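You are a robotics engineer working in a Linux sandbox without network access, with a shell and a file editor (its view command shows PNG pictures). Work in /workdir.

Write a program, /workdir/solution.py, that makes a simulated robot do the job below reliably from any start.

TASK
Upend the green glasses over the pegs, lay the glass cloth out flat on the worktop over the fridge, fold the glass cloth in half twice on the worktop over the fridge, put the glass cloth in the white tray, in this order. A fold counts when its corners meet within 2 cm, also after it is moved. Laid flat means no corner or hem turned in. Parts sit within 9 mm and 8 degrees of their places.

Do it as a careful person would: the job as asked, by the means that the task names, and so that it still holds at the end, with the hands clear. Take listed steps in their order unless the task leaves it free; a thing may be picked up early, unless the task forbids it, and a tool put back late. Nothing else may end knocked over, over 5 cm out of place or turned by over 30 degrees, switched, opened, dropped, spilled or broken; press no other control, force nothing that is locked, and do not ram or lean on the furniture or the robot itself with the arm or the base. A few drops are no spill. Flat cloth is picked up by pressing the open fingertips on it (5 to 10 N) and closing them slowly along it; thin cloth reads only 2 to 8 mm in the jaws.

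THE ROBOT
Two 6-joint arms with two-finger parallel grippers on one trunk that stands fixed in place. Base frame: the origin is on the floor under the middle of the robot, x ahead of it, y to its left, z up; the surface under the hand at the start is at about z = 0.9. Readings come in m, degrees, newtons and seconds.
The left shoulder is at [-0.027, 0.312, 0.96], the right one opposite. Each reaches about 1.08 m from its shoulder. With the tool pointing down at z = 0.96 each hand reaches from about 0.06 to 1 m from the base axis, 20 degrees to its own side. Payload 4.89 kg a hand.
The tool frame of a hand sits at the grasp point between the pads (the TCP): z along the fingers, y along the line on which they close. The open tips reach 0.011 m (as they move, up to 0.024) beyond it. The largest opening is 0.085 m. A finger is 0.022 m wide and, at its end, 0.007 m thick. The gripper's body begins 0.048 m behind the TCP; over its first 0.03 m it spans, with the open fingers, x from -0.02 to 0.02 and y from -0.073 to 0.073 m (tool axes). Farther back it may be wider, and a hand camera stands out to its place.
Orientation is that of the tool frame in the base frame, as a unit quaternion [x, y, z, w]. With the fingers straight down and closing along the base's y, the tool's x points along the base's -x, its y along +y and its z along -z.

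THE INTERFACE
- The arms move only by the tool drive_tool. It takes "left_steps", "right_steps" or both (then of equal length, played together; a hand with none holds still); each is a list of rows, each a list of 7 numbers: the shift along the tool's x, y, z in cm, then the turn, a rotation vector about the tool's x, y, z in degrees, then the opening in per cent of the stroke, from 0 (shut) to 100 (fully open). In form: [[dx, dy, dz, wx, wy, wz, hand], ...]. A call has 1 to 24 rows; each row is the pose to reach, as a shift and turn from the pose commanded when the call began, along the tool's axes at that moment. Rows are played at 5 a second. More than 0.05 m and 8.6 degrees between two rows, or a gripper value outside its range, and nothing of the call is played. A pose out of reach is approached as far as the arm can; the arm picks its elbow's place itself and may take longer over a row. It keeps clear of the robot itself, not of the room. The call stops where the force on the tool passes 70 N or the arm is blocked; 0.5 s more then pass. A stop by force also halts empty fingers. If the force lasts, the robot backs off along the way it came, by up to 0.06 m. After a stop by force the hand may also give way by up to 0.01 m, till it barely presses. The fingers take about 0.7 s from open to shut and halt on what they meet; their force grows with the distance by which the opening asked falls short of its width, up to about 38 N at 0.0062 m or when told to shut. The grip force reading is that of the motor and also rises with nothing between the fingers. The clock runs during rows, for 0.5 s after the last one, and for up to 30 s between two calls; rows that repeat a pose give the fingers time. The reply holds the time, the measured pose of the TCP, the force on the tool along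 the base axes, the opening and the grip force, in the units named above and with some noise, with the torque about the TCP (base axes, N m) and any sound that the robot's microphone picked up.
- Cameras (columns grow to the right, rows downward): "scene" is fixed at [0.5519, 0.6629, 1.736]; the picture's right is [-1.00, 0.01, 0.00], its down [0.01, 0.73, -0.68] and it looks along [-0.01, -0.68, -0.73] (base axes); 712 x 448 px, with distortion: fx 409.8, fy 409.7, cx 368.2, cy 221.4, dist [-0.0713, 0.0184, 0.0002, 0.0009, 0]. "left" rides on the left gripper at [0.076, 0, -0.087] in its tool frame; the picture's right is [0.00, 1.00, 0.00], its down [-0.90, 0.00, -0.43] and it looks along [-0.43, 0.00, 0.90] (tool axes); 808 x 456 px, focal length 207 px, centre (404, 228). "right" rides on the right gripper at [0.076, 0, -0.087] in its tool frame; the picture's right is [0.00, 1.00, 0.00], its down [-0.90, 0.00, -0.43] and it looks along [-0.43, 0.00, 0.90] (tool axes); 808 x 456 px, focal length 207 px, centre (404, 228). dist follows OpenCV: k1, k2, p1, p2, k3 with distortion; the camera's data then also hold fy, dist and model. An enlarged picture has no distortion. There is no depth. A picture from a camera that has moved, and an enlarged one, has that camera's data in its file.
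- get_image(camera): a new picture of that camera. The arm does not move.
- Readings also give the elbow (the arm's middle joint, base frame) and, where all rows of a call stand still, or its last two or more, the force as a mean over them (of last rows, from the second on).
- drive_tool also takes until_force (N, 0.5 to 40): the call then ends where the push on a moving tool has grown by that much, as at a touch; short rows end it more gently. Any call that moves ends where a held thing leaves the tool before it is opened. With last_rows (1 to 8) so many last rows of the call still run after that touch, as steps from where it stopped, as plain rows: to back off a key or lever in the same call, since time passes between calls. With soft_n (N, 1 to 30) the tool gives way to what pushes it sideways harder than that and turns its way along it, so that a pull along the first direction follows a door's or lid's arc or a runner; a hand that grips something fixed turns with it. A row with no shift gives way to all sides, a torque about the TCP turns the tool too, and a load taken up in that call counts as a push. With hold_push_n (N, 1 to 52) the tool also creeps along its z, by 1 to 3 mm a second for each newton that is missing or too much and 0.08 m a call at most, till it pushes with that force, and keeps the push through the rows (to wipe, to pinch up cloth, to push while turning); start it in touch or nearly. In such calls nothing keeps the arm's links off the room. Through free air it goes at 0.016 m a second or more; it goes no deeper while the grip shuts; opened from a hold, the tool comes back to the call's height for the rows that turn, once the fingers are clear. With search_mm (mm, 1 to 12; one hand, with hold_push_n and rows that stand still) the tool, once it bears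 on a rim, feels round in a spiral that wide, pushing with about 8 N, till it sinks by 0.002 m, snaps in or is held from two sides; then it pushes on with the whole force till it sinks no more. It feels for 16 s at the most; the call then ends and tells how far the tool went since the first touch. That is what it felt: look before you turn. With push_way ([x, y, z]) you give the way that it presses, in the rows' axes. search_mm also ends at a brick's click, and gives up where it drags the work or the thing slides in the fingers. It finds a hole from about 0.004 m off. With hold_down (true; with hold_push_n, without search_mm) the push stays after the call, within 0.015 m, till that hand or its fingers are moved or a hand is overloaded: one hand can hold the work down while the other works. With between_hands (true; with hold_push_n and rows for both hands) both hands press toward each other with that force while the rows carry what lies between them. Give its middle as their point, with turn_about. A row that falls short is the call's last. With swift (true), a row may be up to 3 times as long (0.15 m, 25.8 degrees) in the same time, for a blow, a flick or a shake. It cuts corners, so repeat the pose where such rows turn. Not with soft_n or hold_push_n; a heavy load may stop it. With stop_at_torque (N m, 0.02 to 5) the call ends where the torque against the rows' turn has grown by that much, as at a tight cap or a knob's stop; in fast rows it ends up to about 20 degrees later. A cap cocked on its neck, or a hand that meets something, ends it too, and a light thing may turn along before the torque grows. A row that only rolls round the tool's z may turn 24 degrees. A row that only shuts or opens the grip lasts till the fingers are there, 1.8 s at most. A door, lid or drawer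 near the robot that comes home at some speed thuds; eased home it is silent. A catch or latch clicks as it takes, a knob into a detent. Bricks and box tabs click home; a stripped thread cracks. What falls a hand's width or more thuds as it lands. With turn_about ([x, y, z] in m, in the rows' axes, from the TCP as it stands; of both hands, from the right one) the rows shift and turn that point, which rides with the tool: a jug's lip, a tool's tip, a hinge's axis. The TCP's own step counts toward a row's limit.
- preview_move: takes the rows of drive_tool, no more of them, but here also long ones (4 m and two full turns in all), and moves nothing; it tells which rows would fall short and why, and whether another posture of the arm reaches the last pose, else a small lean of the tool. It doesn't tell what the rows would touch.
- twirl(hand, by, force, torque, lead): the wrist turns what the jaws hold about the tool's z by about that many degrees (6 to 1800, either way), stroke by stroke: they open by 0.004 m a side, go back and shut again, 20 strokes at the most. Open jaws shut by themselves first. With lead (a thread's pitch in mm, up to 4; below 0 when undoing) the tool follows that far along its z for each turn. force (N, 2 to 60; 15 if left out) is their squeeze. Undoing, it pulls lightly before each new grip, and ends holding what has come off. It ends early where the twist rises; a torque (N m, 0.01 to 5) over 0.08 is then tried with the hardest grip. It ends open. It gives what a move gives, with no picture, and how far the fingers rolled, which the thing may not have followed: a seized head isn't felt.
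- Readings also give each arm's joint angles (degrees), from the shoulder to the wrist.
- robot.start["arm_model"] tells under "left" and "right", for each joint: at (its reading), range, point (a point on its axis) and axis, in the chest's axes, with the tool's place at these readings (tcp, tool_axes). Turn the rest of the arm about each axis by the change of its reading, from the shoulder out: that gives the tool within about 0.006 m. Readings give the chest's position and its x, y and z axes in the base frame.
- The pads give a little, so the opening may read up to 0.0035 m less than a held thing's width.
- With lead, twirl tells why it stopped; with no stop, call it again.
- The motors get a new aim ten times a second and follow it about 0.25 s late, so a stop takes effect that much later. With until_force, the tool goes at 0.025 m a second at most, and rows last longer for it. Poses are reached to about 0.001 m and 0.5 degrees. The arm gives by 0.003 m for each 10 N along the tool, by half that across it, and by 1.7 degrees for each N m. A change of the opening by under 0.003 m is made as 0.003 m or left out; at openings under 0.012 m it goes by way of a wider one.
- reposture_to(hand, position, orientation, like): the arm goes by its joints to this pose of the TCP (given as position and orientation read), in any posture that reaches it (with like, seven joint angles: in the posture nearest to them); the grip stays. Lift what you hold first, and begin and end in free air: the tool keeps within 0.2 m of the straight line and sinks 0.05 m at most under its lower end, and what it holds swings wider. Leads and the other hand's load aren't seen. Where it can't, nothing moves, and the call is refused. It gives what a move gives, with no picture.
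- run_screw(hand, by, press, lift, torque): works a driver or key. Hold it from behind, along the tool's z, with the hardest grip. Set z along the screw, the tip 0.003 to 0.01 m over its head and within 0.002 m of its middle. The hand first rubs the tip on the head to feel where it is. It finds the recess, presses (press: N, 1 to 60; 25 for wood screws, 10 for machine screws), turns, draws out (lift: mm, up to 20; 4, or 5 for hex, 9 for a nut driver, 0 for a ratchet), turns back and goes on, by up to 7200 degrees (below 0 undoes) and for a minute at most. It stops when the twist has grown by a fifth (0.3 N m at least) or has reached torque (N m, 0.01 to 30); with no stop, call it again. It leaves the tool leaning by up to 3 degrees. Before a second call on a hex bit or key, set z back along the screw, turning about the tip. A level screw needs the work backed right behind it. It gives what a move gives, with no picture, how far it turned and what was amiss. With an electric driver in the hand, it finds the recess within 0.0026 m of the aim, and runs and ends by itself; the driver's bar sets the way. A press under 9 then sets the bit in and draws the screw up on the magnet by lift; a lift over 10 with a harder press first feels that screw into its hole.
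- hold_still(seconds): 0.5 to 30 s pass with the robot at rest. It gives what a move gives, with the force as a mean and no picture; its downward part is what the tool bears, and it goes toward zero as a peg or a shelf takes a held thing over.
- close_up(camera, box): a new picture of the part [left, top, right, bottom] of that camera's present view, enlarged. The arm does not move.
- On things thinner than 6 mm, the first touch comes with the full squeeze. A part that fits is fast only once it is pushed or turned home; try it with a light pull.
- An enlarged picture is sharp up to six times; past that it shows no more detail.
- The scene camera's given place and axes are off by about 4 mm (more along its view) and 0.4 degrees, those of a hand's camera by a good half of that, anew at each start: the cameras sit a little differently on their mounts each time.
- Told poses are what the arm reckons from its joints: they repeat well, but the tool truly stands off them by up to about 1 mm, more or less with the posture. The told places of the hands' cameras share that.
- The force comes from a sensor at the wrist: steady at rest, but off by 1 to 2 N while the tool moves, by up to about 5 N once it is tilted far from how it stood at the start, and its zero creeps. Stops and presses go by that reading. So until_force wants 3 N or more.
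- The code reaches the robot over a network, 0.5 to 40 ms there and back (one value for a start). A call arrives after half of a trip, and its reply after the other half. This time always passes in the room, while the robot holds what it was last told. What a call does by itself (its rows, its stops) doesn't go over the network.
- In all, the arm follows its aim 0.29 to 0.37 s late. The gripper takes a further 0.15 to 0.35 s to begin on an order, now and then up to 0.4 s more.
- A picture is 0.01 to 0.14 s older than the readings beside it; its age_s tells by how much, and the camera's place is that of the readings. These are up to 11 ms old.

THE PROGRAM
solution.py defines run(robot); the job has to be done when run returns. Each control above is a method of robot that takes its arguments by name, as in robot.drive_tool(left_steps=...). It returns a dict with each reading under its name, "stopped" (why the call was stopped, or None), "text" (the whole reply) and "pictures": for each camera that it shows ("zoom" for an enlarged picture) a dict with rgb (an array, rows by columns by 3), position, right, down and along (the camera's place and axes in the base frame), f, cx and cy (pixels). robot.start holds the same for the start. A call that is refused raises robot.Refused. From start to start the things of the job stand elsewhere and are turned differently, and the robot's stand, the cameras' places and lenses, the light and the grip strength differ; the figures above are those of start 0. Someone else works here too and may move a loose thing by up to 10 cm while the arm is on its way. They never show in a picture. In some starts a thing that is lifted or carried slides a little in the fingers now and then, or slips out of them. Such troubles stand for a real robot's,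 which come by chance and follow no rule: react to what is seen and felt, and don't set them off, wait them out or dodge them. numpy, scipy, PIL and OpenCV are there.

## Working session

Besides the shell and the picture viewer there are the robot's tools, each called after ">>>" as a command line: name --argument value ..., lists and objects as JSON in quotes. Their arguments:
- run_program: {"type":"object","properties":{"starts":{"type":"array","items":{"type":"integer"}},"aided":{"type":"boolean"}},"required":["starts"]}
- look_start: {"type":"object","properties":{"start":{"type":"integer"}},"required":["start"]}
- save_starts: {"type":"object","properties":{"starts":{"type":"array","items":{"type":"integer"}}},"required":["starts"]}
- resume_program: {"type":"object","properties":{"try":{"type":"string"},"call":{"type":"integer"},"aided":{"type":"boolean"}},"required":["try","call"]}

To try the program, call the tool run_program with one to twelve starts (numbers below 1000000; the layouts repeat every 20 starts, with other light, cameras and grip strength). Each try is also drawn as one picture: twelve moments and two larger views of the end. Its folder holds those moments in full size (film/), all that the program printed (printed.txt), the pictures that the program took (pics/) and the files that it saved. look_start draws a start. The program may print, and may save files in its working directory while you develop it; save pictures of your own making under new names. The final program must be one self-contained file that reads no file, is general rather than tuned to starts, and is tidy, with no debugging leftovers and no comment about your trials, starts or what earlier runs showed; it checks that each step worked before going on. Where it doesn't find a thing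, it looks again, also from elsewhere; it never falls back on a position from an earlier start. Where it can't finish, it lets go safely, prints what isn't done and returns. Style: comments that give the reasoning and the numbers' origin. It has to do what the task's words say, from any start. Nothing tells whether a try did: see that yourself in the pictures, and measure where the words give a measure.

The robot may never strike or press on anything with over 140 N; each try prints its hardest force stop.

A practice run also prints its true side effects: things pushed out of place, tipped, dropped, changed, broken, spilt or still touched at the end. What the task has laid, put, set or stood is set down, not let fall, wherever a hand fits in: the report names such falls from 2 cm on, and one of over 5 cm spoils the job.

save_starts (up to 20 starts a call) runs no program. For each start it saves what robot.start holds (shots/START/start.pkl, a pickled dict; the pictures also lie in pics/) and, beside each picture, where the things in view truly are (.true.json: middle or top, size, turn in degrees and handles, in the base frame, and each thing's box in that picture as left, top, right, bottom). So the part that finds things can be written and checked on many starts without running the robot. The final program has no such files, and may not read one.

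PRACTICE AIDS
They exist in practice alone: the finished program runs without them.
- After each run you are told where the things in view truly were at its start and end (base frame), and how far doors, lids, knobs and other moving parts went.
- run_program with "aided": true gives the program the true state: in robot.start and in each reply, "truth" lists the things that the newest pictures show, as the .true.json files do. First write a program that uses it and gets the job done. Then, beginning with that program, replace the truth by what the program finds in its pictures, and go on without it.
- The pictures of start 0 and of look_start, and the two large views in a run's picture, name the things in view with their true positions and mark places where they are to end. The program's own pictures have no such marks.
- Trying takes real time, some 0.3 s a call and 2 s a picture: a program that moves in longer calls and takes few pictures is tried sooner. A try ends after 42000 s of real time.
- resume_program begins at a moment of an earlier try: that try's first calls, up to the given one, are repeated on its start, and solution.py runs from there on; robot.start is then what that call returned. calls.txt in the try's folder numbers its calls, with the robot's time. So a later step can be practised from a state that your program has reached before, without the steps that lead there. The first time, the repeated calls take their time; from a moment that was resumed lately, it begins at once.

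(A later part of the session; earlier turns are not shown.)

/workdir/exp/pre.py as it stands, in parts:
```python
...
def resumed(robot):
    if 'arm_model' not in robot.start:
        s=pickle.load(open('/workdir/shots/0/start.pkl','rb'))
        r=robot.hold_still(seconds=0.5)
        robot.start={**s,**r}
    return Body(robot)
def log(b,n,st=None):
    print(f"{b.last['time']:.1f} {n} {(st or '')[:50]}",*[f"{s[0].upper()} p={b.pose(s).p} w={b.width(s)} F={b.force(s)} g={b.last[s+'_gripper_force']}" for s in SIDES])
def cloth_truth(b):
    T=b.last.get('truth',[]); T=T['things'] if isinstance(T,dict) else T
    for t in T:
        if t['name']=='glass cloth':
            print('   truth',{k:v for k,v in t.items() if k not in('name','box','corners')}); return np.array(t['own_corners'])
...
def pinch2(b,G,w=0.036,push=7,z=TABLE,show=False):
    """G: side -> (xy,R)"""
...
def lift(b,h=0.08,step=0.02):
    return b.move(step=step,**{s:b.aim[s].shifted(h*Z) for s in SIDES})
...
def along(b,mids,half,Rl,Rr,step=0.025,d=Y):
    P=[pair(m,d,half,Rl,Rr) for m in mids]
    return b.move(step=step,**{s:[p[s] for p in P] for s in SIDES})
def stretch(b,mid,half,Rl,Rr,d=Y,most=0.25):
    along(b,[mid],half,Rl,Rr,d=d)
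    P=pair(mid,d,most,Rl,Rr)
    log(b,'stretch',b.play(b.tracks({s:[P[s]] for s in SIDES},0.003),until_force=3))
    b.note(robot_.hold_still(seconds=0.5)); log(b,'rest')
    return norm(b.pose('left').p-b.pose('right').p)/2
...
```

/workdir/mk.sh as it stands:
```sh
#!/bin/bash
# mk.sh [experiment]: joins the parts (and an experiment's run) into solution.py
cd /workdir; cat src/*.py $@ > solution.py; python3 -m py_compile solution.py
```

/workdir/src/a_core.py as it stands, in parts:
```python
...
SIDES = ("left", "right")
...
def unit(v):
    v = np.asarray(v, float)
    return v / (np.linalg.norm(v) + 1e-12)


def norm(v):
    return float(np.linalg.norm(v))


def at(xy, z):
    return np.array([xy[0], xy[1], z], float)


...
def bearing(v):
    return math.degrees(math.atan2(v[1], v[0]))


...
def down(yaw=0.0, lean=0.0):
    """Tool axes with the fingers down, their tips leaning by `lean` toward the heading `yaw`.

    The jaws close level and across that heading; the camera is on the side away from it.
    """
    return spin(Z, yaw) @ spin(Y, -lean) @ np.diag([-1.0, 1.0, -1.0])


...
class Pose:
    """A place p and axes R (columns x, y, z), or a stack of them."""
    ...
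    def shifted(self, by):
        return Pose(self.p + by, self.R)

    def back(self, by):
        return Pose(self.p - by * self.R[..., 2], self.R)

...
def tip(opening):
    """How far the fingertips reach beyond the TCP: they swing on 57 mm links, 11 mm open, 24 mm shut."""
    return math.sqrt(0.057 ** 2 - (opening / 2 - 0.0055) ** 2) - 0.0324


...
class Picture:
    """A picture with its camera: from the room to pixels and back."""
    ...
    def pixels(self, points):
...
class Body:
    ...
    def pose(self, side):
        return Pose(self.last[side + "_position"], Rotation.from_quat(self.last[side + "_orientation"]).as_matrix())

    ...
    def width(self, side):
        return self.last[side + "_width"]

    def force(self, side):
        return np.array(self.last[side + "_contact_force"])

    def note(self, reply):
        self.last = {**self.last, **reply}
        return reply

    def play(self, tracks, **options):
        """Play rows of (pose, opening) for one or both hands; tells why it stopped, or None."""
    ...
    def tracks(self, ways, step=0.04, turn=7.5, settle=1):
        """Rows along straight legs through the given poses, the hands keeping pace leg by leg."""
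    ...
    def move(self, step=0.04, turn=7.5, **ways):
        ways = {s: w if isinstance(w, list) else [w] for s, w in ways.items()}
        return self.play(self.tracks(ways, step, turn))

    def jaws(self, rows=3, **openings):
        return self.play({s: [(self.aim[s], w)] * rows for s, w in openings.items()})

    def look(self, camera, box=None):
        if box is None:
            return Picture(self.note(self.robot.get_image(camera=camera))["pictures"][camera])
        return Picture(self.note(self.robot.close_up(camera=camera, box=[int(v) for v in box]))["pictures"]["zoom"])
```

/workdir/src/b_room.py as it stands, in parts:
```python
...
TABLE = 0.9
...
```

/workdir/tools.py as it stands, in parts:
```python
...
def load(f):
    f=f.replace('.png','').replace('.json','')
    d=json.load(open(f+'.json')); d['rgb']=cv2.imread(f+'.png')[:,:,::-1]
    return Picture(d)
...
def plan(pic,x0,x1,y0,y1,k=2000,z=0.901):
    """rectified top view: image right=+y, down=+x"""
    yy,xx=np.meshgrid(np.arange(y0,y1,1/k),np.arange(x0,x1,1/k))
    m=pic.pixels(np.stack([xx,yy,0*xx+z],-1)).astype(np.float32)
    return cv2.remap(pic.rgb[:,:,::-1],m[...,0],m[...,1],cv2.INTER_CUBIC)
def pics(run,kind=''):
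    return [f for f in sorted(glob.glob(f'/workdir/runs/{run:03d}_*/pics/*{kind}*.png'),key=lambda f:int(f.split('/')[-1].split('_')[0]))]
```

View /workdir/v/a.png

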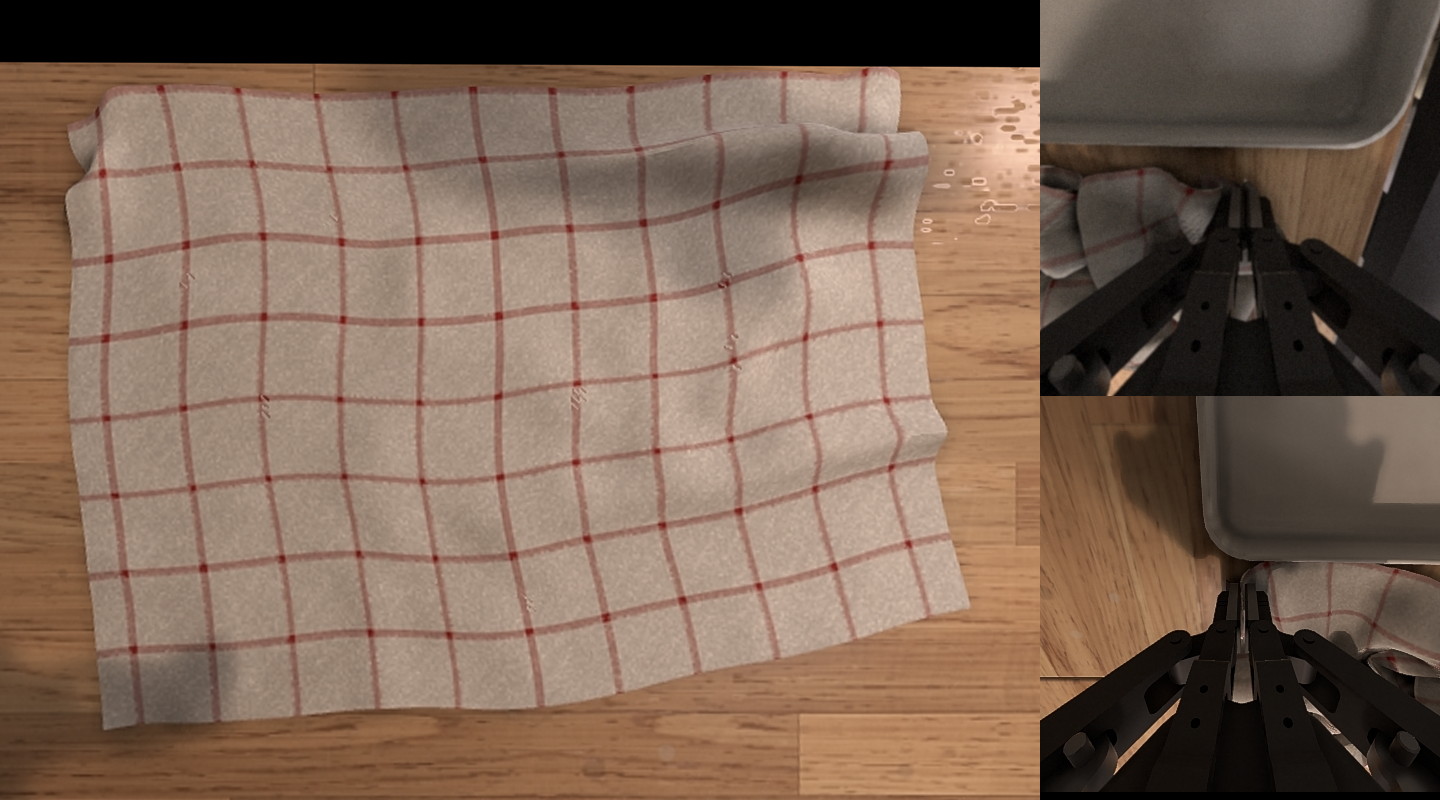

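```bash
cd /workdir; tail -1 runs/009_start0/calls.txt; cat >> exp/pre.py <<'EOF'
def peek(b,p,size=0.07,cam='scene'):
    P=Picture(b.scene); c=P.pixels(p); k=size*P.K[0,0]/norm(P.p-p); k=max(k,38)
    b.look('scene',[c[0]-k*1.6,c[1]-k,c[0]+k*1.6,c[1]+k])
def setup(robot):
    global robot_; robot_=robot
    b=resumed(robot); b.scene=robot.get_image(camera='scene')['pictures']['scene']; b.note(robot.get_image(camera='right')); return b
def survey(b,c=(0.53,0.09)):
    b.opening['left']=b.opening['right']=0.085
    b.move(left=Pose([0.45,0.4,1.2],down(0,0)),right=Pose([c[0]+0.12,c[1]-0.02,1.17],down(0,-15)))
    b.look('right',[172,0,636,262]); return cloth_truth(b)
EOF
cat > exp/e3.py <<'EOF'
def run(robot):
    b=setup(robot); C=cloth_truth(b)
    b.move(right=Pose([0.65,-0.1,1.1],down(45)),left=Pose([0.62,0.3,1.1],down(-45)))
    # far corners: C[3] left, C[2] right; jaws close across the held edge
    def spot(i,j,k,a,c):
        u,v=unit(at(C[j]-C[i],0)),unit(at(C[k]-C[i],0)); return C[i]+a*u+c*v,u,v
    pl,u,v=spot(3,2,0,0.012,0.016); Rl=down(bearing(u))
    pr,u,v=spot(2,3,1,0.012,0.016); Rr=down(bearing(u))
    pinch2(b,dict(left=(pl,Rl),right=(pr,Rr)),w=0.032)
    b.look('right'); cloth_truth(b)
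    Rl,Rr=down(-90),down(90)
    log(b,'up',along(b,[(0.6,0.1,1.05),(0.5,0.09,1.27)],0.2,Rl,Rr,step=0.03))
    half=stretch(b,(0.5,0.09,1.27),0.195,Rl,Rr)-0.004
    b.look('right'); cloth_truth(b)
    log(b,'lay',along(b,[(0.36,0.09,1.26),(0.63,0.09,0.97),(0.68,0.09,0.931)],half,Rl,Rr))
    b.look('right'); cloth_truth(b)
    b.jaws(left=0.016,right=0.016); b.look('right'); cloth_truth(b)
    log(b,'sweep',b.move(step=0.01,**{s:b.aim[s].shifted([0.05,0,-0.002]) for s in SIDES})); lift(b)
    b.move(right=Pose([0.65,-0.05,1.15],down(45)),left=Pose([0.62,0.3,1.15],down(-45)))
    C=survey(b)
    # fold near edge onto far edge; left closes along the edge, right across it
    pl,u,v=spot(0,1,3,0.018,0.008); Rl=down(bearing(u)+90)
    pr,u,v=spot(1,0,2,0.012,0.008); Rr=down(bearing(u))
    b.move(right=Pose([0.45,-0.1,1.1],Rr),left=Pose([0.42,0.3,1.1],Rl))
    pinch2(b,dict(left=(pl,Rl),right=(pr,Rr)),w=0.032)
    b.look('right'); b.look('left'); cloth_truth(b)
    tl=spot(3,2,0,0.018,0.008)[0]; tr=spot(2,3,1,0.012,0.012)[0]
    arc=lambda a,c,R:[Pose(at(a+(c-a)*(1-math.cos(t))/2,0.931+0.115*math.sin(t)),R) for t in np.linspace(0,np.pi,9)[1:]]
    log(b,'fold',b.move(step=0.02,left=arc(pl,tl,Rl),right=arc(pr,tr,Rr)))
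    b.look('right'); b.look('left'); cloth_truth(b)
    b.jaws(left=0.03,right=0.016); b.look('right'); b.look('left'); cloth_truth(b)
    log(b,'sweep',b.move(step=0.01,**{s:b.aim[s].shifted([0.04,0,0]) for s in SIDES})); lift(b)
    b.move(right=Pose([0.65,-0.05,1.15],down(45)))
    C=survey(b)
EOF
./mk.sh exp/pre.py exp/e3.py
```

```text
174 322.9 s get_image
```

>>> resume_program --try "runs/009_start0" --call 174 --aided true

```text
start 0: the program ran to its end; ended at 377 s after 37 calls; force stops 0; side effects: none; picture: runs/010_start0/film.png
truly, at the start (base frame, m): peg board middle [0.861, -0.254, 0.947], turned -72.0 degrees; green juice glass middle [0.638, -0.128, 0.97], turned -93.0 degrees; green juice glass middle [0.671, -0.285, 0.97], turned -112.0 degrees; green juice glass middle [0.689, -0.37, 0.97], turned -83.0 degrees; green juice glass middle [0.68, -0.442, 0.97], turned -90.0 degrees; green juice glass middle [0.675, -0.522, 0.97], turned -99.0 degrees; glass cloth middle [0.473, -0.271, 0.916], its own corners [[0.364, -0.347, 0.901], [0.594, -0.361, 0.903], [0.588, -0.199, 0.901], [0.357, -0.215, 0.901]], 28% lying open; worktop over the fridge top [0.57, 0.06, 0.9], turned -90.0 degrees; cloth tray top [0.454, -0.483, 0.904], turned -1.0 degrees; white tray middle [0.454, -0.483, 0.915], turned -1.0 degrees
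truly, at the end (base frame, m): peg board middle [0.86, -0.254, 0.947], turned -72.0 degrees; green juice glass middle [0.818, -0.118, 0.986], turned -147.0 degrees; green juice glass middle [0.838, -0.186, 0.986], turned -127.0 degrees; green juice glass middle [0.904, -0.384, 0.986], turned -27.0 degrees; green juice glass middle [0.883, -0.32, 0.986], turned 140.0 degrees; green juice glass middle [0.862, -0.252, 0.986], turned 161.0 degrees; glass cloth middle [0.561, 0.09, 0.902], its own corners [[0.418, 0.32, 0.902], [0.398, -0.112, 0.901], [0.674, -0.134, 0.901], [0.693, 0.299, 0.901]], 92% lying open; worktop over the fridge top [0.57, 0.06, 0.9], turned -90.0 degrees; cloth tray top [0.454, -0.483, 0.904], turned -1.0 degrees; small wine glass middle [0.62, 0.495, 0.976], turned -90.0 degrees; teaspoon middle [0.65, 0.415, 0.907], turned -4.0 degrees; dimpled highball glass middle [0.625, 0.61, 0.968], turned -70.0 degrees; kitchen scale tare button middle [0.864, 0.205, 0.919], slid to -0.0 (shut 0.0, open 0.002); fridge wall switch middle [1.084, 0.0, 1.125], turned to -0.0 degrees (shut 0.0, open 14.0); coaster middle [0.765, 0.53, 0.903], turned -82.0 degrees
truly, parts that move: kitchen scale tare button slides from 0 (shut) to 2 (open) mm: -0 at the start, -0 to -0 on the way, -0 at the end; fridge wall switch turns from 0 (shut) to 14 (open) degrees: -0 at the start, -0 to -0 on the way, -0 at the end; kettle switch turns from 0 (shut) to 14 (open) degrees: 0 at the start, 0 to 0 on the way, 0 at the end; kettle lid turns from 0 (shut) to 82 (open) degrees: -0 at the start, -0 to -0 on the way, -0 at the end
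5   -0.118  1.267] w=0.002 F=[ 0.   1.5 -0.1] g=38.0
341.2 rest  L p=[0.501 0.299 1.266] w=0.0023 F=[-0.5  0.  -1.1] g=38.0 R p=[ 0.5   -0.118  1.267] w=0.002 F=[0.1 1.3 0.1] g=38.0
   truth {'centre': [0.5, 0.09, 1.116], 'top_z': 1.256, 'own_corners': [[0.492, 0.307, 0.96], [0.504, -0.115, 0.963], [0.5, -0.13, 1.242], [0.501, 0.308, 1.241]], 'lies_open': 0.08}
347.7 lay  L p=[0.679 0.294 0.931] w=0.0023 F=[ 0.3  0.9 -0.6] g=37.1 R p=[ 0.681 -0.115  0.931] w=0.002 F=[-0.2  0.3  0.6] g=38.0
   truth {'centre': [0.564, 0.093, 0.903], 'top_z': 0.925, 'own_corners': [[0.426, 0.321, 0.901], [0.404, -0.109, 0.901], [0.681, -0.127, 0.905], [0.679, 0.303, 0.907]], 'lies_open': 0.88}
   truth {'centre': [0.565, 0.093, 0.903], 'top_z': 0.923, 'own_corners': [[0.426, 0.321, 0.901], [0.404, -0.109, 0.901], [0.687, -0.127, 0.904], [0.685, 0.303, 0.901]], 'lies_open': 0.89}
351.4 sweep  L p=[0.729 0.295 0.929] w=0.0164 F=[ 0.9  1.5 -0.4] g=0.2 R p=[ 0.731 -0.115  0.929] w=0.016 F=[-0.5 -0.1  0.1] g=0.1
   truth {'centre': [0.566, 0.093, 0.902], 'top_z': 0.917, 'own_corners': [[0.426, 0.321, 0.901], [0.404, -0.109, 0.901], [0.683, -0.13, 0.901], [0.701, 0.299, 0.901]], 'lies_open': 0.91}
362.4 above  L p=[0.433 0.302 0.927] w=0.0316 F=[0.4 0.8 0.1] g=0.1 R p=[ 0.414 -0.099  0.926] w=0.032 F=[0.2 0.  0.7] g=0.2
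366.3 pinch  L p=[0.433 0.302 0.925] w=0.0 F=[-0.4 -0.7  6.3] g=21.5 R p=[ 0.414 -0.098  0.926] w=0.0016 F=[-0.8  2.1  7.9] g=35.9
   truth {'centre': [0.562, 0.092, 0.903], 'top_z': 0.917, 'own_corners': [[0.43, 0.304, 0.9], [0.413, -0.101, 0.901], [0.672, -0.134, 0.901], [0.694, 0.3, 0.901]], 'lies_open': 0.88}
367.3 fold stopped in row 3 (left hand): the held thing left  L p=[0.442 0.302 0.964] w=0.0 F=[ 0.7  0.5 -0.7] g=20.8 R p=[ 0.421 -0.099  0.965] w=0.0016 F=[ 0.3  0.5 -0.2] g=36.0
   truth {'centre': [0.561, 0.09, 0.904], 'top_z': 0.95, 'own_corners': [[0.418, 0.32, 0.902], [0.42, -0.102, 0.939], [0.674, -0.134, 0.901], [0.693, 0.299, 0.901]], 'lies_open': 0.9}
   truth {'centre': [0.561, 0.09, 0.902], 'top_z': 0.917, 'own_corners': [[0.418, 0.32, 0.902], [0.398, -0.112, 0.901], [0.674, -0.134, 0.901], [0.693, 0.299, 0.901]], 'lies_open': 0.92}
371.0 sweep  L p=[0.482 0.302 0.964] w=0.03 F=[ 0.1  0.9 -1. ] g=0.0 R p=[ 0.461 -0.099  0.965] w=0.0156 F=[-0.4  0.5  0.2] g=0.1
   truth {'centre': [0.561, 0.09, 0.902], 'top_z': 0.917, 'own_corners': [[0.418, 0.32, 0.902], [0.398, -0.112, 0.901], [0.674, -0.134, 0.901], [0.693, 0.299, 0.901]], 'lies_open': 0.92}
```

```bash
cd /workdir; python3 -c "
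from tools import *
a=plan(load(pics(10,'zoom')[0]),.34,.76,-.16,.36,1600)
f=pics(10); print([x[-14:] for x in f])
c=[cv2.resize(cv2.imread(x)[120:340,274:534],None,fx=1.5,fy=1.5) for x in (f[4],f[5],f[7],f[8])]
b=np.vstack([np.hstack(c[:2]),np.hstack(c[2:])])
b=cv2.copyMakeBorder(b,0,a.shape[0]-b.shape[0],0,0,0)
cv2.imwrite('v/a.png',np.hstack([a,b]))"
```

```text
['/211_scene.png', '/212_scene.png', '/213_right.png', '/217_right.png', '/223_right.png', '/226_right.png', '/228_right.png', 's/233_zoom.png', '/238_right.png', 's/239_left.png', '/241_right.png', 's/242_left.png', '/244_right.png', 's/245_left.png', 's/250_zoom.png']
```

View /workdir/v/a.png

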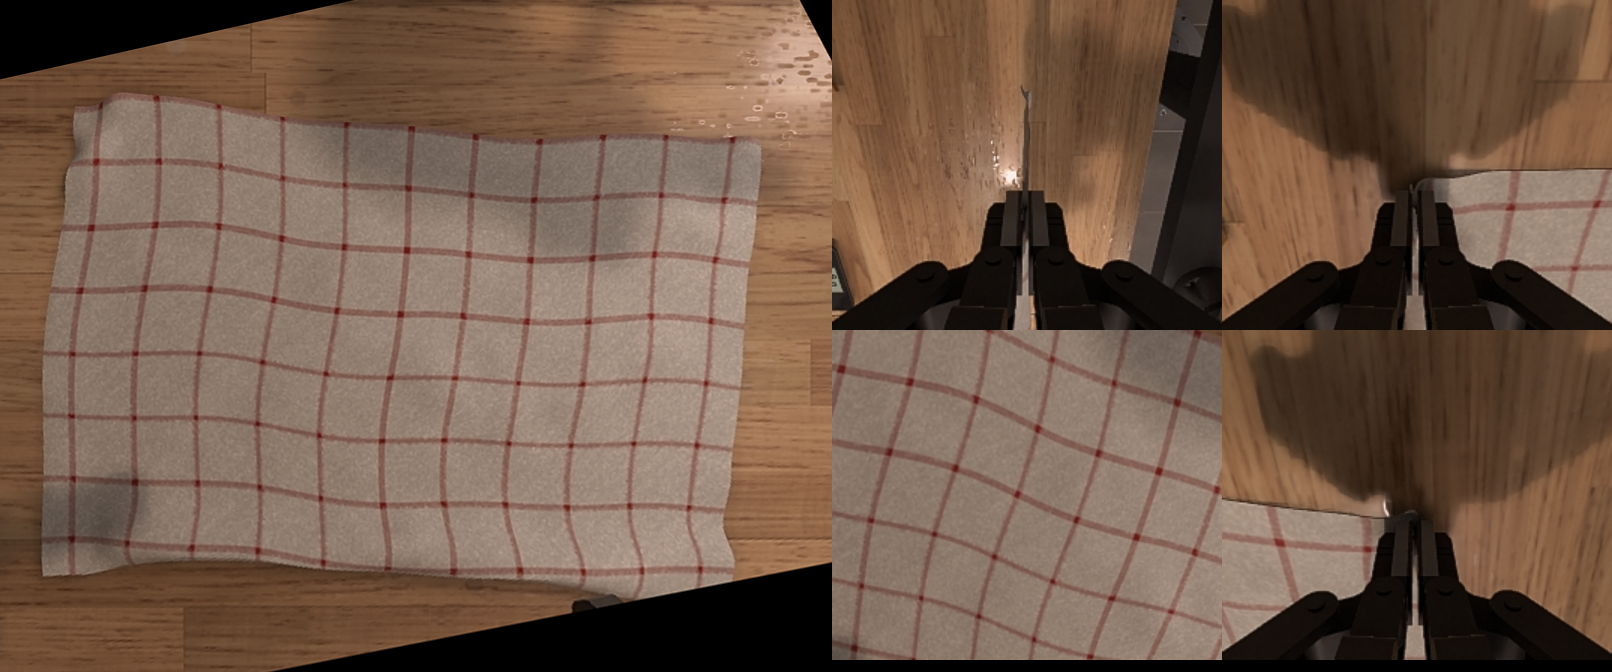

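```bash
cd /workdir; python3 -c "
from tools import *
z=[load(pics(9,'zoom')[-1])]+[load(f) for f in pics(10,'zoom')]
o=[]
for p,cs in zip(z,[[(.381,-.122),(.356,.294)],[(.404,-.109),(.426,.321)],[(.398,-.112),(.418,.32)]]):
    o.append(np.vstack([plan(p,c[0]-.03,c[0]+.07,c[1]-(.03 if i==0 else .09),c[1]+(.09 if i==0 else .03),4000)[:400,:480] for i,c in enumerate(cs)]))
cv2.imwrite('v/a.png',np.hstack(o))"; head -8 runs/010_start0/printed.txt
```

```text
   truth {'centre': [0.51, 0.096, 0.902], 'top_z': 0.926, 'own_corners': [[0.356, 0.294, 0.901], [0.381, -0.122, 0.901], [0.683, -0.103, 0.905], [0.624, 0.33, 0.901]], 'lies_open': 0.95}
328.5 above  L p=[0.611 0.316 0.928] w=0.0324 F=[0.1 0.2 0. ] g=0.0 R p=[ 0.665 -0.091  0.927] w=0.0324 F=[-0.2  0.   0.6] g=0.1
333.5 pinch  L p=[0.611 0.316 0.925] w=0.0023 F=[-1.3  0.5  6.3] g=37.9 R p=[ 0.665 -0.091  0.926] w=0.0023 F=[-1.   0.1  6.3] g=37.7
   truth {'centre': [0.516, 0.094, 0.902], 'top_z': 0.918, 'own_corners': [[0.343, 0.291, 0.901], [0.39, -0.129, 0.901], [0.666, -0.103, 0.901], [0.61, 0.324, 0.901]], 'lies_open': 0.94}
337.1 up  L p=[0.5   0.289 1.267] w=0.0023 F=[ 0.5  1.2 -1.2] g=37.6 R p=[ 0.5   -0.109  1.267] w=0.002 F=[0.  0.1 0. ] g=38.2
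340.2 stretch stopped in row 7 (left hand): the force on the too L p=[0.501 0.299 1.266] w=0.0023 F=[-0.3 -0.3 -1. ] g=37.7 R p=[ 0.5   -0.118  1.267] w=0.002 F=[ 0.   1.5 -0.1] g=38.0
341.2 rest  L p=[0.501 0.299 1.266] w=0.0023 F=[-0.5  0.  -1.1] g=38.0 R p=[ 0.5   -0.118  1.267] w=0.002 F=[0.1 1.3 0.1] g=38.0
   truth {'centre': [0.5, 0.09, 1.116], 'top_z': 1.256, 'own_corners': [[0.492, 0.307, 0.96], [0.504, -0.115, 0.963], [0.5, -0.13, 1.242], [0.501, 0.308, 1.241]], 'lies_open': 0.08}
```

View /workdir/v/a.png

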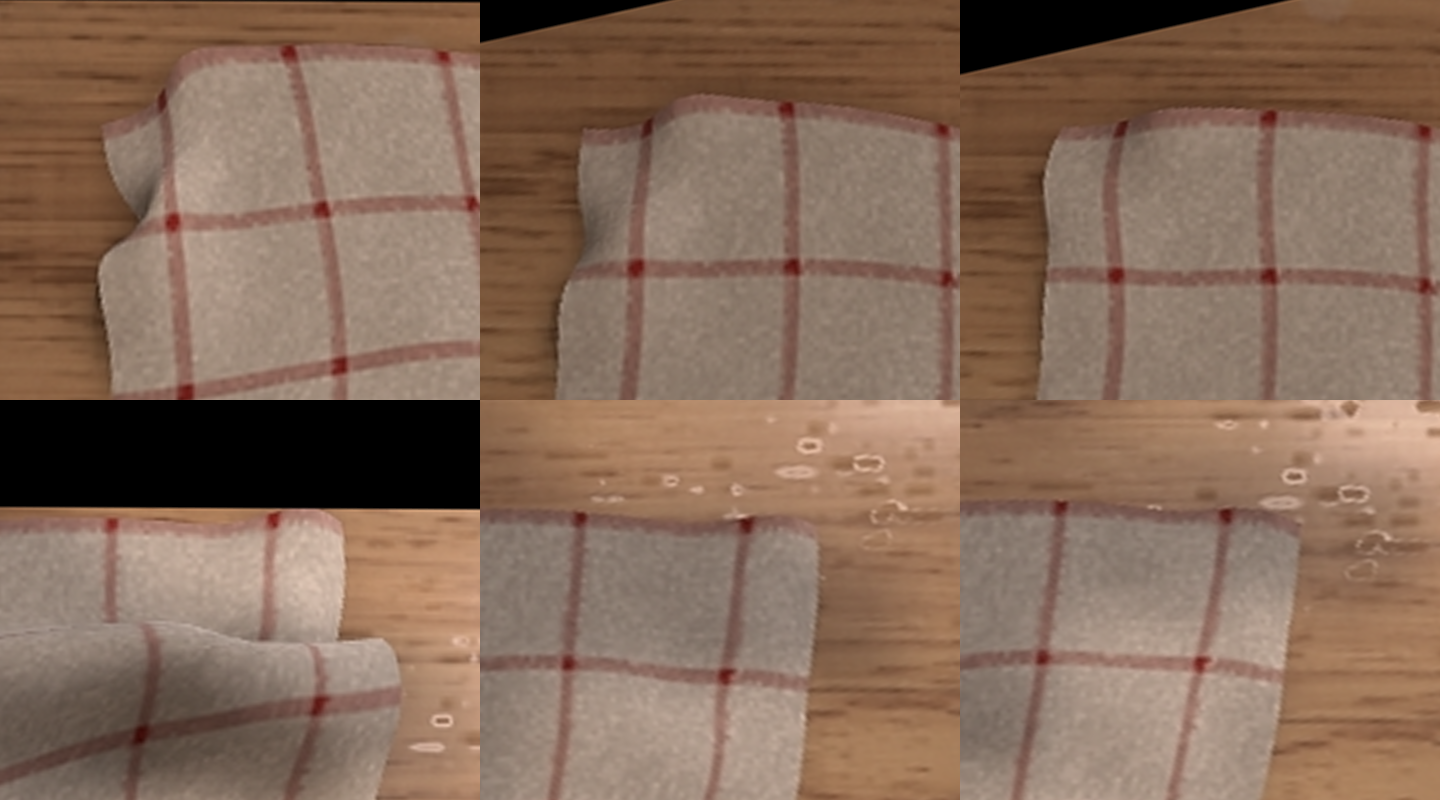

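```bash
cd /workdir; cat >> exp/pre.py <<'EOF'
def log(b,n,st=None):
    print(f"{b.last['time']:.0f} {n} {(st or '')[:60]}",*[f"{s[0].upper()} {b.pose(s).p} w={b.width(s)*1000:.1f} F={b.force(s)}" for s in SIDES])
def cloth_truth(b):
    T=b.last.get('truth',[]); T=T['things'] if isinstance(T,dict) else T
    for t in T:
        if t['name']=='glass cloth':
            print('   T',t['top_z'],t['lies_open'],*t['own_corners']); return np.array(t['own_corners'])
def spot(C,i,j,k,a,c):
    u,v=unit(at(C[j]-C[i],0)),unit(at(C[k]-C[i],0)); return C[i]+a*u+c*v,u,v
def tips(p,R,w=0.0):
    """pose whose lowest fingertip edge is at p"""
    s=R[2,0]
    low=-np.sign(s)*min(1,abs(s)/0.1)*0.011*R[:,0]
    return Pose(np.array(p)-R[:,2]*tip(w)-low,R)
def pinch2(b,G,w=0.036,push=7,z=TABLE):
    for s in G: b.opening[s]=w
    tops={s:tips(at(xy,z+0.004),R,w) for s,(xy,R) in G.items()}
    st=b.move(**{s:[t.shifted(0.08*Z),t.shifted(0.02*Z),t] for s,t in tops.items()})
    if st: log(b,'above',st)
    ws=[w]*3+list(np.arange(w-0.004,0.0119,-0.004))+[0,0]
    log(b,'pinch',b.play({s:[(t.back(tip(v)-tip(w)),v) for v in ws] for s,t in tops.items()},hold_push_n=push))
def survey(b,c=(0.53,0.09)):
    b.opening['left']=b.opening['right']=0.085
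    b.move(left=Pose([0.45,0.4,1.2],down(0,0)),right=Pose([c[0]+0.14,c[1]-0.02,1.2],down(0,-15)))
    b.look('right',[172,0,636,262]); return cloth_truth(b)
EOF
cat > exp/e3.py <<'EOF'
def run(robot):
    b=setup(robot); C=cloth_truth(b)
    b.move(right=Pose([0.65,-0.1,1.1],down()),left=Pose([0.62,0.3,1.1],down()))
    pl,u,v=spot(C,3,2,0,0.024,0.006); Rl=down(bearing(u)+90)
    pr,u,v=spot(C,2,3,1,0.024,0.006); Rr=down(bearing(u)-90)
    pinch2(b,dict(left=(pl,Rl),right=(pr,Rr)),w=0.032)
    Rl,Rr=down(),down()
    log(b,'up',along(b,[(0.6,0.1,1.05),(0.5,0.09,1.27)],0.175,Rl,Rr,step=0.03))
    half=stretch(b,(0.5,0.09,1.27),0.175,Rl,Rr)-0.003
    b.look('right'); cloth_truth(b)
    log(b,'lay',along(b,[(0.34,0.09,1.27),(0.63,0.09,0.98),(0.70,0.09,0.931)],half,Rl,Rr))
    b.look('right'); cloth_truth(b)
    b.jaws(left=0.04,right=0.04); lift(b)
    C=survey(b)
    pl,u,v=spot(C,0,1,3,0.024,0.003); yl=bearing(u)+90
    pr,u,v=spot(C,1,0,2,0.024,0.006); yr=bearing(u)-90
    b.move(right=Pose([0.42,-0.1,1.1],down(yr,25)),left=Pose([0.42,0.3,1.1],down(yl)))
    pinch2(b,dict(left=(pl,down(yl)),right=(pr,down(yr,25))),w=0.032)
    b.look('right'); cloth_truth(b)
    tl=spot(C,3,2,0,0.024,0.005)[0]; tr=spot(C,2,3,1,0.024,0.005)[0]
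    def arc(a,c,y,l0,l1): return [tips(at(a+(c-a)*(1-math.cos(t))/2,0.908+0.115*math.sin(t)),down(y,l0+(l1-l0)*t/np.pi)) for t in np.linspace(0,np.pi,9)[1:]]
    log(b,'fold',b.move(step=0.02,left=arc(pl,tl,yl,0,0),right=arc(pr,tr,yr,25,-35)))
    b.look('right'); b.look('left'); cloth_truth(b)
    b.jaws(left=0.04,right=0.04); b.look('right'); b.look('left'); cloth_truth(b)
    lift(b)
    C=survey(b)
EOF
./mk.sh exp/pre.py exp/e3.py
```

```text
(no output)
```

>>> resume_program --try "runs/009_start0" --call 174 --aided true

```text
start 0: the program ran to its end; ended at 385 s after 31 calls; force stops 0; side effects: none; picture: runs/011_start0/film.png
truly, at the start (base frame, m): peg board middle [0.861, -0.254, 0.947], turned -72.0 degrees; green juice glass middle [0.638, -0.128, 0.97], turned -93.0 degrees; green juice glass middle [0.671, -0.285, 0.97], turned -112.0 degrees; green juice glass middle [0.689, -0.37, 0.97], turned -83.0 degrees; green juice glass middle [0.68, -0.442, 0.97], turned -90.0 degrees; green juice glass middle [0.675, -0.522, 0.97], turned -99.0 degrees; glass cloth middle [0.473, -0.271, 0.916], its own corners [[0.364, -0.347, 0.901], [0.594, -0.361, 0.903], [0.588, -0.199, 0.901], [0.357, -0.215, 0.901]], 28% lying open; worktop over the fridge top [0.57, 0.06, 0.9], turned -90.0 degrees; cloth tray top [0.454, -0.483, 0.904], turned -1.0 degrees; white tray middle [0.454, -0.483, 0.915], turned -1.0 degrees
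truly, at the end (base frame, m): peg board middle [0.86, -0.254, 0.947], turned -72.0 degrees; green juice glass middle [0.817, -0.118, 0.986], turned -147.0 degrees; green juice glass middle [0.838, -0.186, 0.986], turned -127.0 degrees; green juice glass middle [0.904, -0.384, 0.986], turned -27.0 degrees; green juice glass middle [0.883, -0.32, 0.986], turned 140.0 degrees; green juice glass middle [0.862, -0.252, 0.986], turned 161.0 degrees; glass cloth middle [0.511, 0.318, 0.914], its own corners [[0.565, 0.373, 0.901], [0.461, 0.225, 0.933], [0.494, 0.417, 0.901], [0.702, 0.349, 0.911]], 29% lying open; worktop over the fridge top [0.57, 0.06, 0.9], turned -90.0 degrees; cloth tray top [0.454, -0.483, 0.904], turned -1.0 degrees; small wine glass middle [0.62, 0.495, 0.976], turned -90.0 degrees; teaspoon middle [0.65, 0.415, 0.907], turned -4.0 degrees; dimpled highball glass middle [0.625, 0.61, 0.968], turned -70.0 degrees; kitchen scale tare button middle [0.864, 0.205, 0.919], slid to -0.0 (shut 0.0, open 0.002); coaster middle [0.765, 0.53, 0.903], turned -82.0 degrees; kettle switch middle [0.834, 0.492, 0.938], turned to 0.0 degrees (shut 0.0, open 14.0); mug middle [0.645, 0.725, 0.947], turned -160.0 degrees
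truly, parts that move: kitchen scale tare button slides from 0 (shut) to 2 (open) mm: -0 at the start, -0 to -0 on the way, -0 at the end; fridge wall switch turns from 0 (shut) to 14 (open) degrees: -0 at the start, -0 to -0 on the way, -0 at the end; kettle switch turns from 0 (shut) to 14 (open) degrees: 0 at the start, 0 to 0 on the way, 0 at the end; kettle lid turns from 0 (shut) to 82 (open) degrees: -0 at the start, -0 to -0 on the way, -0 at the end
   T 0.926 0.95 [0.356, 0.294, 0.901] [0.381, -0.122, 0.901] [0.683, -0.103, 0.905] [0.624, 0.33, 0.901]
335 pinch  L [0.622 0.305 0.925] w=2.3 F=[1.  0.4 5.9] R [ 0.673 -0.078  0.926] w=2.0 F=[-1.   0.2  8. ]
339 up  L [0.501 0.267 1.268] w=2.0 F=[ 0.6  0.5 -1.4] R [ 0.5   -0.084  1.268] w=0.0 F=[-0.1  0.4  0. ]
346 stretch  L [0.5   0.34  1.271] w=2.0 F=[ 0.3 -0.4 -0.6] R [ 0.5  -0.16  1.27] w=0.0 F=[-0.1  0.9  0.3]
348 rest  L [0.5   0.34  1.271] w=2.0 F=[ 0.3 -0.1 -0.6] R [ 0.5   -0.159  1.27 ] w=0.0 F=[0.  0.7 0.3]
   T 1.253 0.36 [0.538, 0.356, 0.991] [0.418, 0.098, 0.901] [0.649, 0.299, 0.902] [0.503, 0.354, 1.242]
355 lay  L [0.701 0.338 0.931] w=2.0 F=[ 0.4  1.3 -0.4] R [ 0.7   -0.157  0.931] w=0.0 F=[-0.3  0.4  0.3]
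   T 0.951 0.38 [0.517, 0.367, 0.901] [0.455, 0.125, 0.901] [0.494, 0.424, 0.901] [0.701, 0.356, 0.91]
   T 0.95 0.38 [0.517, 0.367, 0.901] [0.455, 0.125, 0.901] [0.494, 0.424, 0.901] [0.702, 0.357, 0.908]
376 pinch  L [0.513 0.345 0.928] w=2.3 F=[0.4 1.4 6.9] R [0.466 0.154 0.928] w=2.7 F=[-0.6  0.   7.2]
   T 0.951 0.35 [0.515, 0.357, 0.9] [0.462, 0.139, 0.901] [0.498, 0.414, 0.901] [0.695, 0.355, 0.905]
379 fold the left hand fell short L [0.584 0.353 1.04 ] w=1.6 F=[ 0.  0. -1.] R [0.481 0.259 1.038] w=2.7 F=[0.2 0.3 0.2]
   T 1.033 0.24 [0.543, 0.367, 0.943] [0.462, 0.253, 1.003] [0.494, 0.417, 0.901] [0.699, 0.352, 0.911]
   T 0.967 0.29 [0.565, 0.373, 0.901] [0.461, 0.225, 0.933] [0.494, 0.417, 0.901] [0.702, 0.349, 0.911]
   T 0.967 0.29 [0.565, 0.373, 0.901] [0.461, 0.225, 0.933] [0.494, 0.417, 0.901] [0.702, 0.349, 0.911]
```

```bash
cd /workdir; cat > exp/e3.py <<'EOF'
def run(robot):
    global log
    b=setup(robot); C=cloth_truth(b)
    b.move(right=Pose([0.65,-0.1,1.1],down()),left=Pose([0.62,0.3,1.1],down()))
    log0=log; log=lambda *a:None
    def tr():
        b.look('right'); T=b.last['truth']; T=T['things'] if isinstance(T,dict) else T
        return [np.array(t['own_corners']) for t in T if t['name']=='glass cloth'][0]
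    for phi,a,c,w,push in [(0,24,12,32,7),(45,11,11,44,7),(0,12,12,40,7),(45,18,18,44,7),(90,12,8,32,7),(0,18,12,44,7),(45,21,21,30,7),(0,24,6,32,7),(0,30,12,44,7),(90,12,12,40,7),(45,7,7,32,7),(0,8,12,32,7)]:
        C=tr()
        pl,ul,vl=spot(C,3,2,0,a/1000,c/1000); Rl=down(bearing(ul)+90-phi)
        pr,ur,vr=spot(C,2,3,1,a/1000,c/1000); Rr=down(bearing(ur)-90+phi)
        pinch2(b,dict(left=(pl,Rl),right=(pr,Rr)),w=w/1000,push=push)
        w0=[b.width(s) for s in SIDES]; home={s:b.aim[s] for s in SIDES}
        st=b.move(step=0.02,**{s:home[s].shifted(0.06*Z) for s in SIDES})
        w1=[b.width(s) for s in SIDES]; C1=tr()
        off=[np.array([u,v,Z])@(C1[i]-b.pose(s).p+0.0245*Z) for s,i,u,v in (('left',3,ul,vl),('right',2,ur,vr))]
        d=unit(pl-pr)
        st2=b.play(b.tracks(dict(left=[b.aim['left'].shifted(0.03*d)],right=[b.aim['right'].shifted(-0.03*d)]),0.003),until_force=6)
        w2=[b.width(s) for s in SIDES]; F=(b.force('right')-b.force('left'))@d/2
        print((phi,a,c,w),'w',*[np.array(v)*1000 for v in (w0,w1,w2)],'corner',*[np.round(o*1000) for o in off],f'F={F:.1f}',(st or '')[17:50],(st2 or '')[17:50])
        b.move(step=0.02,**{s:home[s].shifted(0.004*Z) for s in SIDES})
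        b.jaws(left=0.04,right=0.04); lift(b,0.07)
    survey(b)
EOF
./mk.sh exp/pre.py exp/e3.py
```

```text
(no output)
```

>>> resume_program --try "runs/009_start0" --call 174 --aided true

```text
start 0: the program ran to its end; ended at 576 s after 113 calls; force stops 0; side effects: none; picture: runs/012_start0/film.png
truly, at the start (base frame, m): peg board middle [0.861, -0.254, 0.947], turned -72.0 degrees; green juice glass middle [0.638, -0.128, 0.97], turned -93.0 degrees; green juice glass middle [0.671, -0.285, 0.97], turned -112.0 degrees; green juice glass middle [0.689, -0.37, 0.97], turned -83.0 degrees; green juice glass middle [0.68, -0.442, 0.97], turned -90.0 degrees; green juice glass middle [0.675, -0.522, 0.97], turned -99.0 degrees; glass cloth middle [0.473, -0.271, 0.916], its own corners [[0.364, -0.347, 0.901], [0.594, -0.361, 0.903], [0.588, -0.199, 0.901], [0.357, -0.215, 0.901]], 28% lying open; worktop over the fridge top [0.57, 0.06, 0.9], turned -90.0 degrees; cloth tray top [0.454, -0.483, 0.904], turned -1.0 degrees; white tray middle [0.454, -0.483, 0.915], turned -1.0 degrees
truly, at the end (base frame, m): peg board middle [0.86, -0.254, 0.947], turned -72.0 degrees; green juice glass middle [0.817, -0.118, 0.986], turned -147.0 degrees; green juice glass middle [0.838, -0.186, 0.986], turned -127.0 degrees; green juice glass middle [0.904, -0.384, 0.986], turned -27.0 degrees; green juice glass middle [0.883, -0.32, 0.986], turned 140.0 degrees; green juice glass middle [0.862, -0.252, 0.986], turned 161.0 degrees; glass cloth middle [0.686, 0.171, 0.904], its own corners [[0.482, 0.337, 0.901], [0.601, -0.067, 0.901], [0.856, 0.002, 0.904], [0.76, 0.38, 0.901]], 88% lying open; worktop over the fridge top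 [0.57, 0.06, 0.9], turned -90.0 degrees; cloth tray top [0.454, -0.483, 0.904], turned -1.0 degrees; teaspoon middle [0.65, 0.415, 0.907], turned -4.0 degrees; small wine glass middle [0.62, 0.495, 0.976], turned -90.0 degrees; kettle switch middle [0.834, 0.492, 0.938], turned to 0.0 degrees (shut 0.0, open 14.0); kitchen scale tare button middle [0.864, 0.205, 0.919], slid to -0.0 (shut 0.0, open 0.002); coaster middle [0.765, 0.53, 0.903], turned -82.0 degrees; dimpled highball glass middle [0.625, 0.61, 0.968], turned -70.0 degrees; kitchen scale middle [0.95, 0.26, 0.909], turned -90.0 degrees
truly, parts that move: kitchen scale tare button slides from 0 (shut) to 2 (open) mm: -0 at the start, -0 to -0 on the way, -0 at the end; fridge wall switch turns from 0 (shut) to 14 (open) degrees: -0 at the start, -0 to -0 on the way, -0 at the end; kettle switch turns from 0 (shut) to 14 (open) degrees: 0 at the start, 0 to 0 on the way, 0 at the end
   T 0.926 0.95 [0.356, 0.294, 0.901] [0.381, -0.122, 0.901] [0.683, -0.103, 0.905] [0.624, 0.33, 0.901]
(0, 24, 12, 32) w [2.3 1.6] [2.3 0. ] [2.3 0. ] corner [-16.  -6.  -2.] [-15. -21. -36.] F=-0.1 (right hand): the held thing left 
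(45, 11, 11, 44) w [2.7 1.6] [2.7 1.6] [2.7 1.6] corner [ 5. -6.  4.] [-0.  2.  2.] F=3.2   (left hand): the force on the to
(0, 12, 12, 40) w [3.1 0.8] [3.1 0.8] [2.7 0.8] corner [ 13. -18. -18.] [ -4. -18. -19.] F=5.2  (right hand): the force on the to
(45, 18, 18, 44) w [3.1 2.3] [2.7 2.3] [3.1 2.3] corner [  8.  -6. -16.] [ -7.  -8. -14.] F=3.6  (left hand): the force on the too
(90, 12, 8, 32) w [3.1 3.1] [2.7 3.1] [0.  3.1] corner [ -4.  10. -29.] [ 1.  1. -2.] F=-0.2  (left hand): the held thing left 
(0, 18, 12, 44) w [ 2.3 11.3] [ 2.3 11.3] [3.1 8.2] corner [ 12. -31. -13.] [ -8. -19.  26.] F=3.8   (right hand): the force on the t
(45, 21, 21, 30) w [2. 0.] [2. 0.] [2. 0.] corner [ -3.   4. -37.] [-22. -30. -58.] F=0.0  
(0, 24, 6, 32) w [0.8 3.1] [0.8 2.7] [0.8 2.7] corner [-38.  -2. -56.] [  6. -34. -22.] F=-0.1  
(0, 30, 12, 44) w [2.3 6.2] [2.3 2.3] [2.3 2.3] corner [  3. -16. -22.] [ -4. -24. -11.] F=3.3  (right hand): the force on the to
(90, 12, 12, 40) w [2.7 3.1] [2.7 2.7] [2.7 3.1] corner [-23.   8.  -9.] [-13.   2.   1.] F=1.0  
(45, 7, 7, 32) w [3.5 2.3] [2.7 2. ] [3.1 2. ] corner [  5.   1. -11.] [  6. -10.  -4.] F=3.7   (left hand): the force on the to
(0, 8, 12, 32) w [3.1 3.1] [2.3 2.7] [2.7 3.1] corner [  1. -23. -13.] [ -9. -30.   7.] F=3.2  (left hand): the force on the too
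   T 0.93 0.88 [0.482, 0.337, 0.901] [0.601, -0.067, 0.901] [0.856, 0.002, 0.904] [0.76, 0.38, 0.901]
```

```bash
cd /workdir
cat >> exp/pre.py <<'EOF'
def diag(C,i,j,k,s=0.014):
    u,v=unit(at(C[j]-C[i],0)),unit(at(C[k]-C[i],0)); d=unit(u+v); return C[i]+s*d,d
def yaw_near(d,near):
    """yaw with jaws closing along d, nearest to near"""
    y=bearing(d)+90; return near+(y-near+90)%180-90
def arc(a,c,y0,y1,h=0.115,z=0.908,l0=0,l1=0):
    return [tips(at(a+(c-a)*(1-math.cos(t))/2,z+h*math.sin(t)),down(y0+(y1-y0)*(1-math.cos(t))/2,l0+(l1-l0)*t/np.pi)) for t in np.linspace(0,np.pi,9)[1:]]
def crop(b,s): b.look(s,[284,180,524,315])
EOF
cat > exp/e3.py <<'EOF'
def run(robot):
    b=setup(robot); C=cloth_truth(b)
    b.move(right=Pose([0.65,-0.1,1.1],down()),left=Pose([0.62,0.3,1.1],down()))
    pl,dl=diag(C,3,2,0); pr,dr=diag(C,2,3,1)
    pinch2(b,dict(left=(pl,down(yaw_near(dl,0))),right=(pr,down(yaw_near(dr,0)))),w=0.044)
    Rl,Rr=down(-45),down(45)
    log(b,'up',along(b,[(0.6,0.1,1.05),(0.5,0.09,1.27)],0.19,Rl,Rr,step=0.03))
    half=stretch(b,(0.5,0.09,1.27),0.19,Rl,Rr)-0.003
    b.look('right'); cloth_truth(b)
    log(b,'lay',along(b,[(0.34,0.09,1.27),(0.63,0.09,0.98),(0.70,0.09,0.931)],half,Rl,Rr))
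    crop(b,'right'); cloth_truth(b)
    b.jaws(left=0.03,right=0.03); crop(b,'right'); cloth_truth(b)
    b.move(step=0.01,left=b.aim['left'].shifted([0.025,0.025,-0.003]),right=b.aim['right'].shifted([0.025,-0.025,-0.003])); lift(b)
    C=survey(b)
    pl,dl=diag(C,0,1,3); pr,dr=diag(C,1,0,2); yl,yr=yaw_near(dl,0),yaw_near(dr,0)
    b.move(right=Pose([0.42,-0.1,1.1],down(yr)),left=Pose([0.42,0.3,1.1],down(yl)))
    pinch2(b,dict(left=(pl,down(yl)),right=(pr,down(yr))),w=0.044)
    b.look('right'); cloth_truth(b)
    tl,el=diag(C,3,2,0); tr,er=diag(C,2,3,1)
    print(yl,yr)
    # left turns so that its outer finger comes to trail; right turns the other way round
    log(b,'fold',b.move(step=0.02,left=arc(pl,tl,yl,yl+90),right=arc(pr,tr,yr,yr+90)))
    crop(b,'right'); crop(b,'left'); cloth_truth(b)
    b.jaws(left=0.03,right=0.03); crop(b,'right'); crop(b,'left'); cloth_truth(b)
    b.move(step=0.01,left=b.aim['left'].shifted([0.025,0.025,-0.002]),right=b.aim['right'].shifted([0.025,-0.025,-0.002])); lift(b)
    C=survey(b)
EOF
./mk.sh exp/pre.py exp/e3.py
```

```text
(no output)
```

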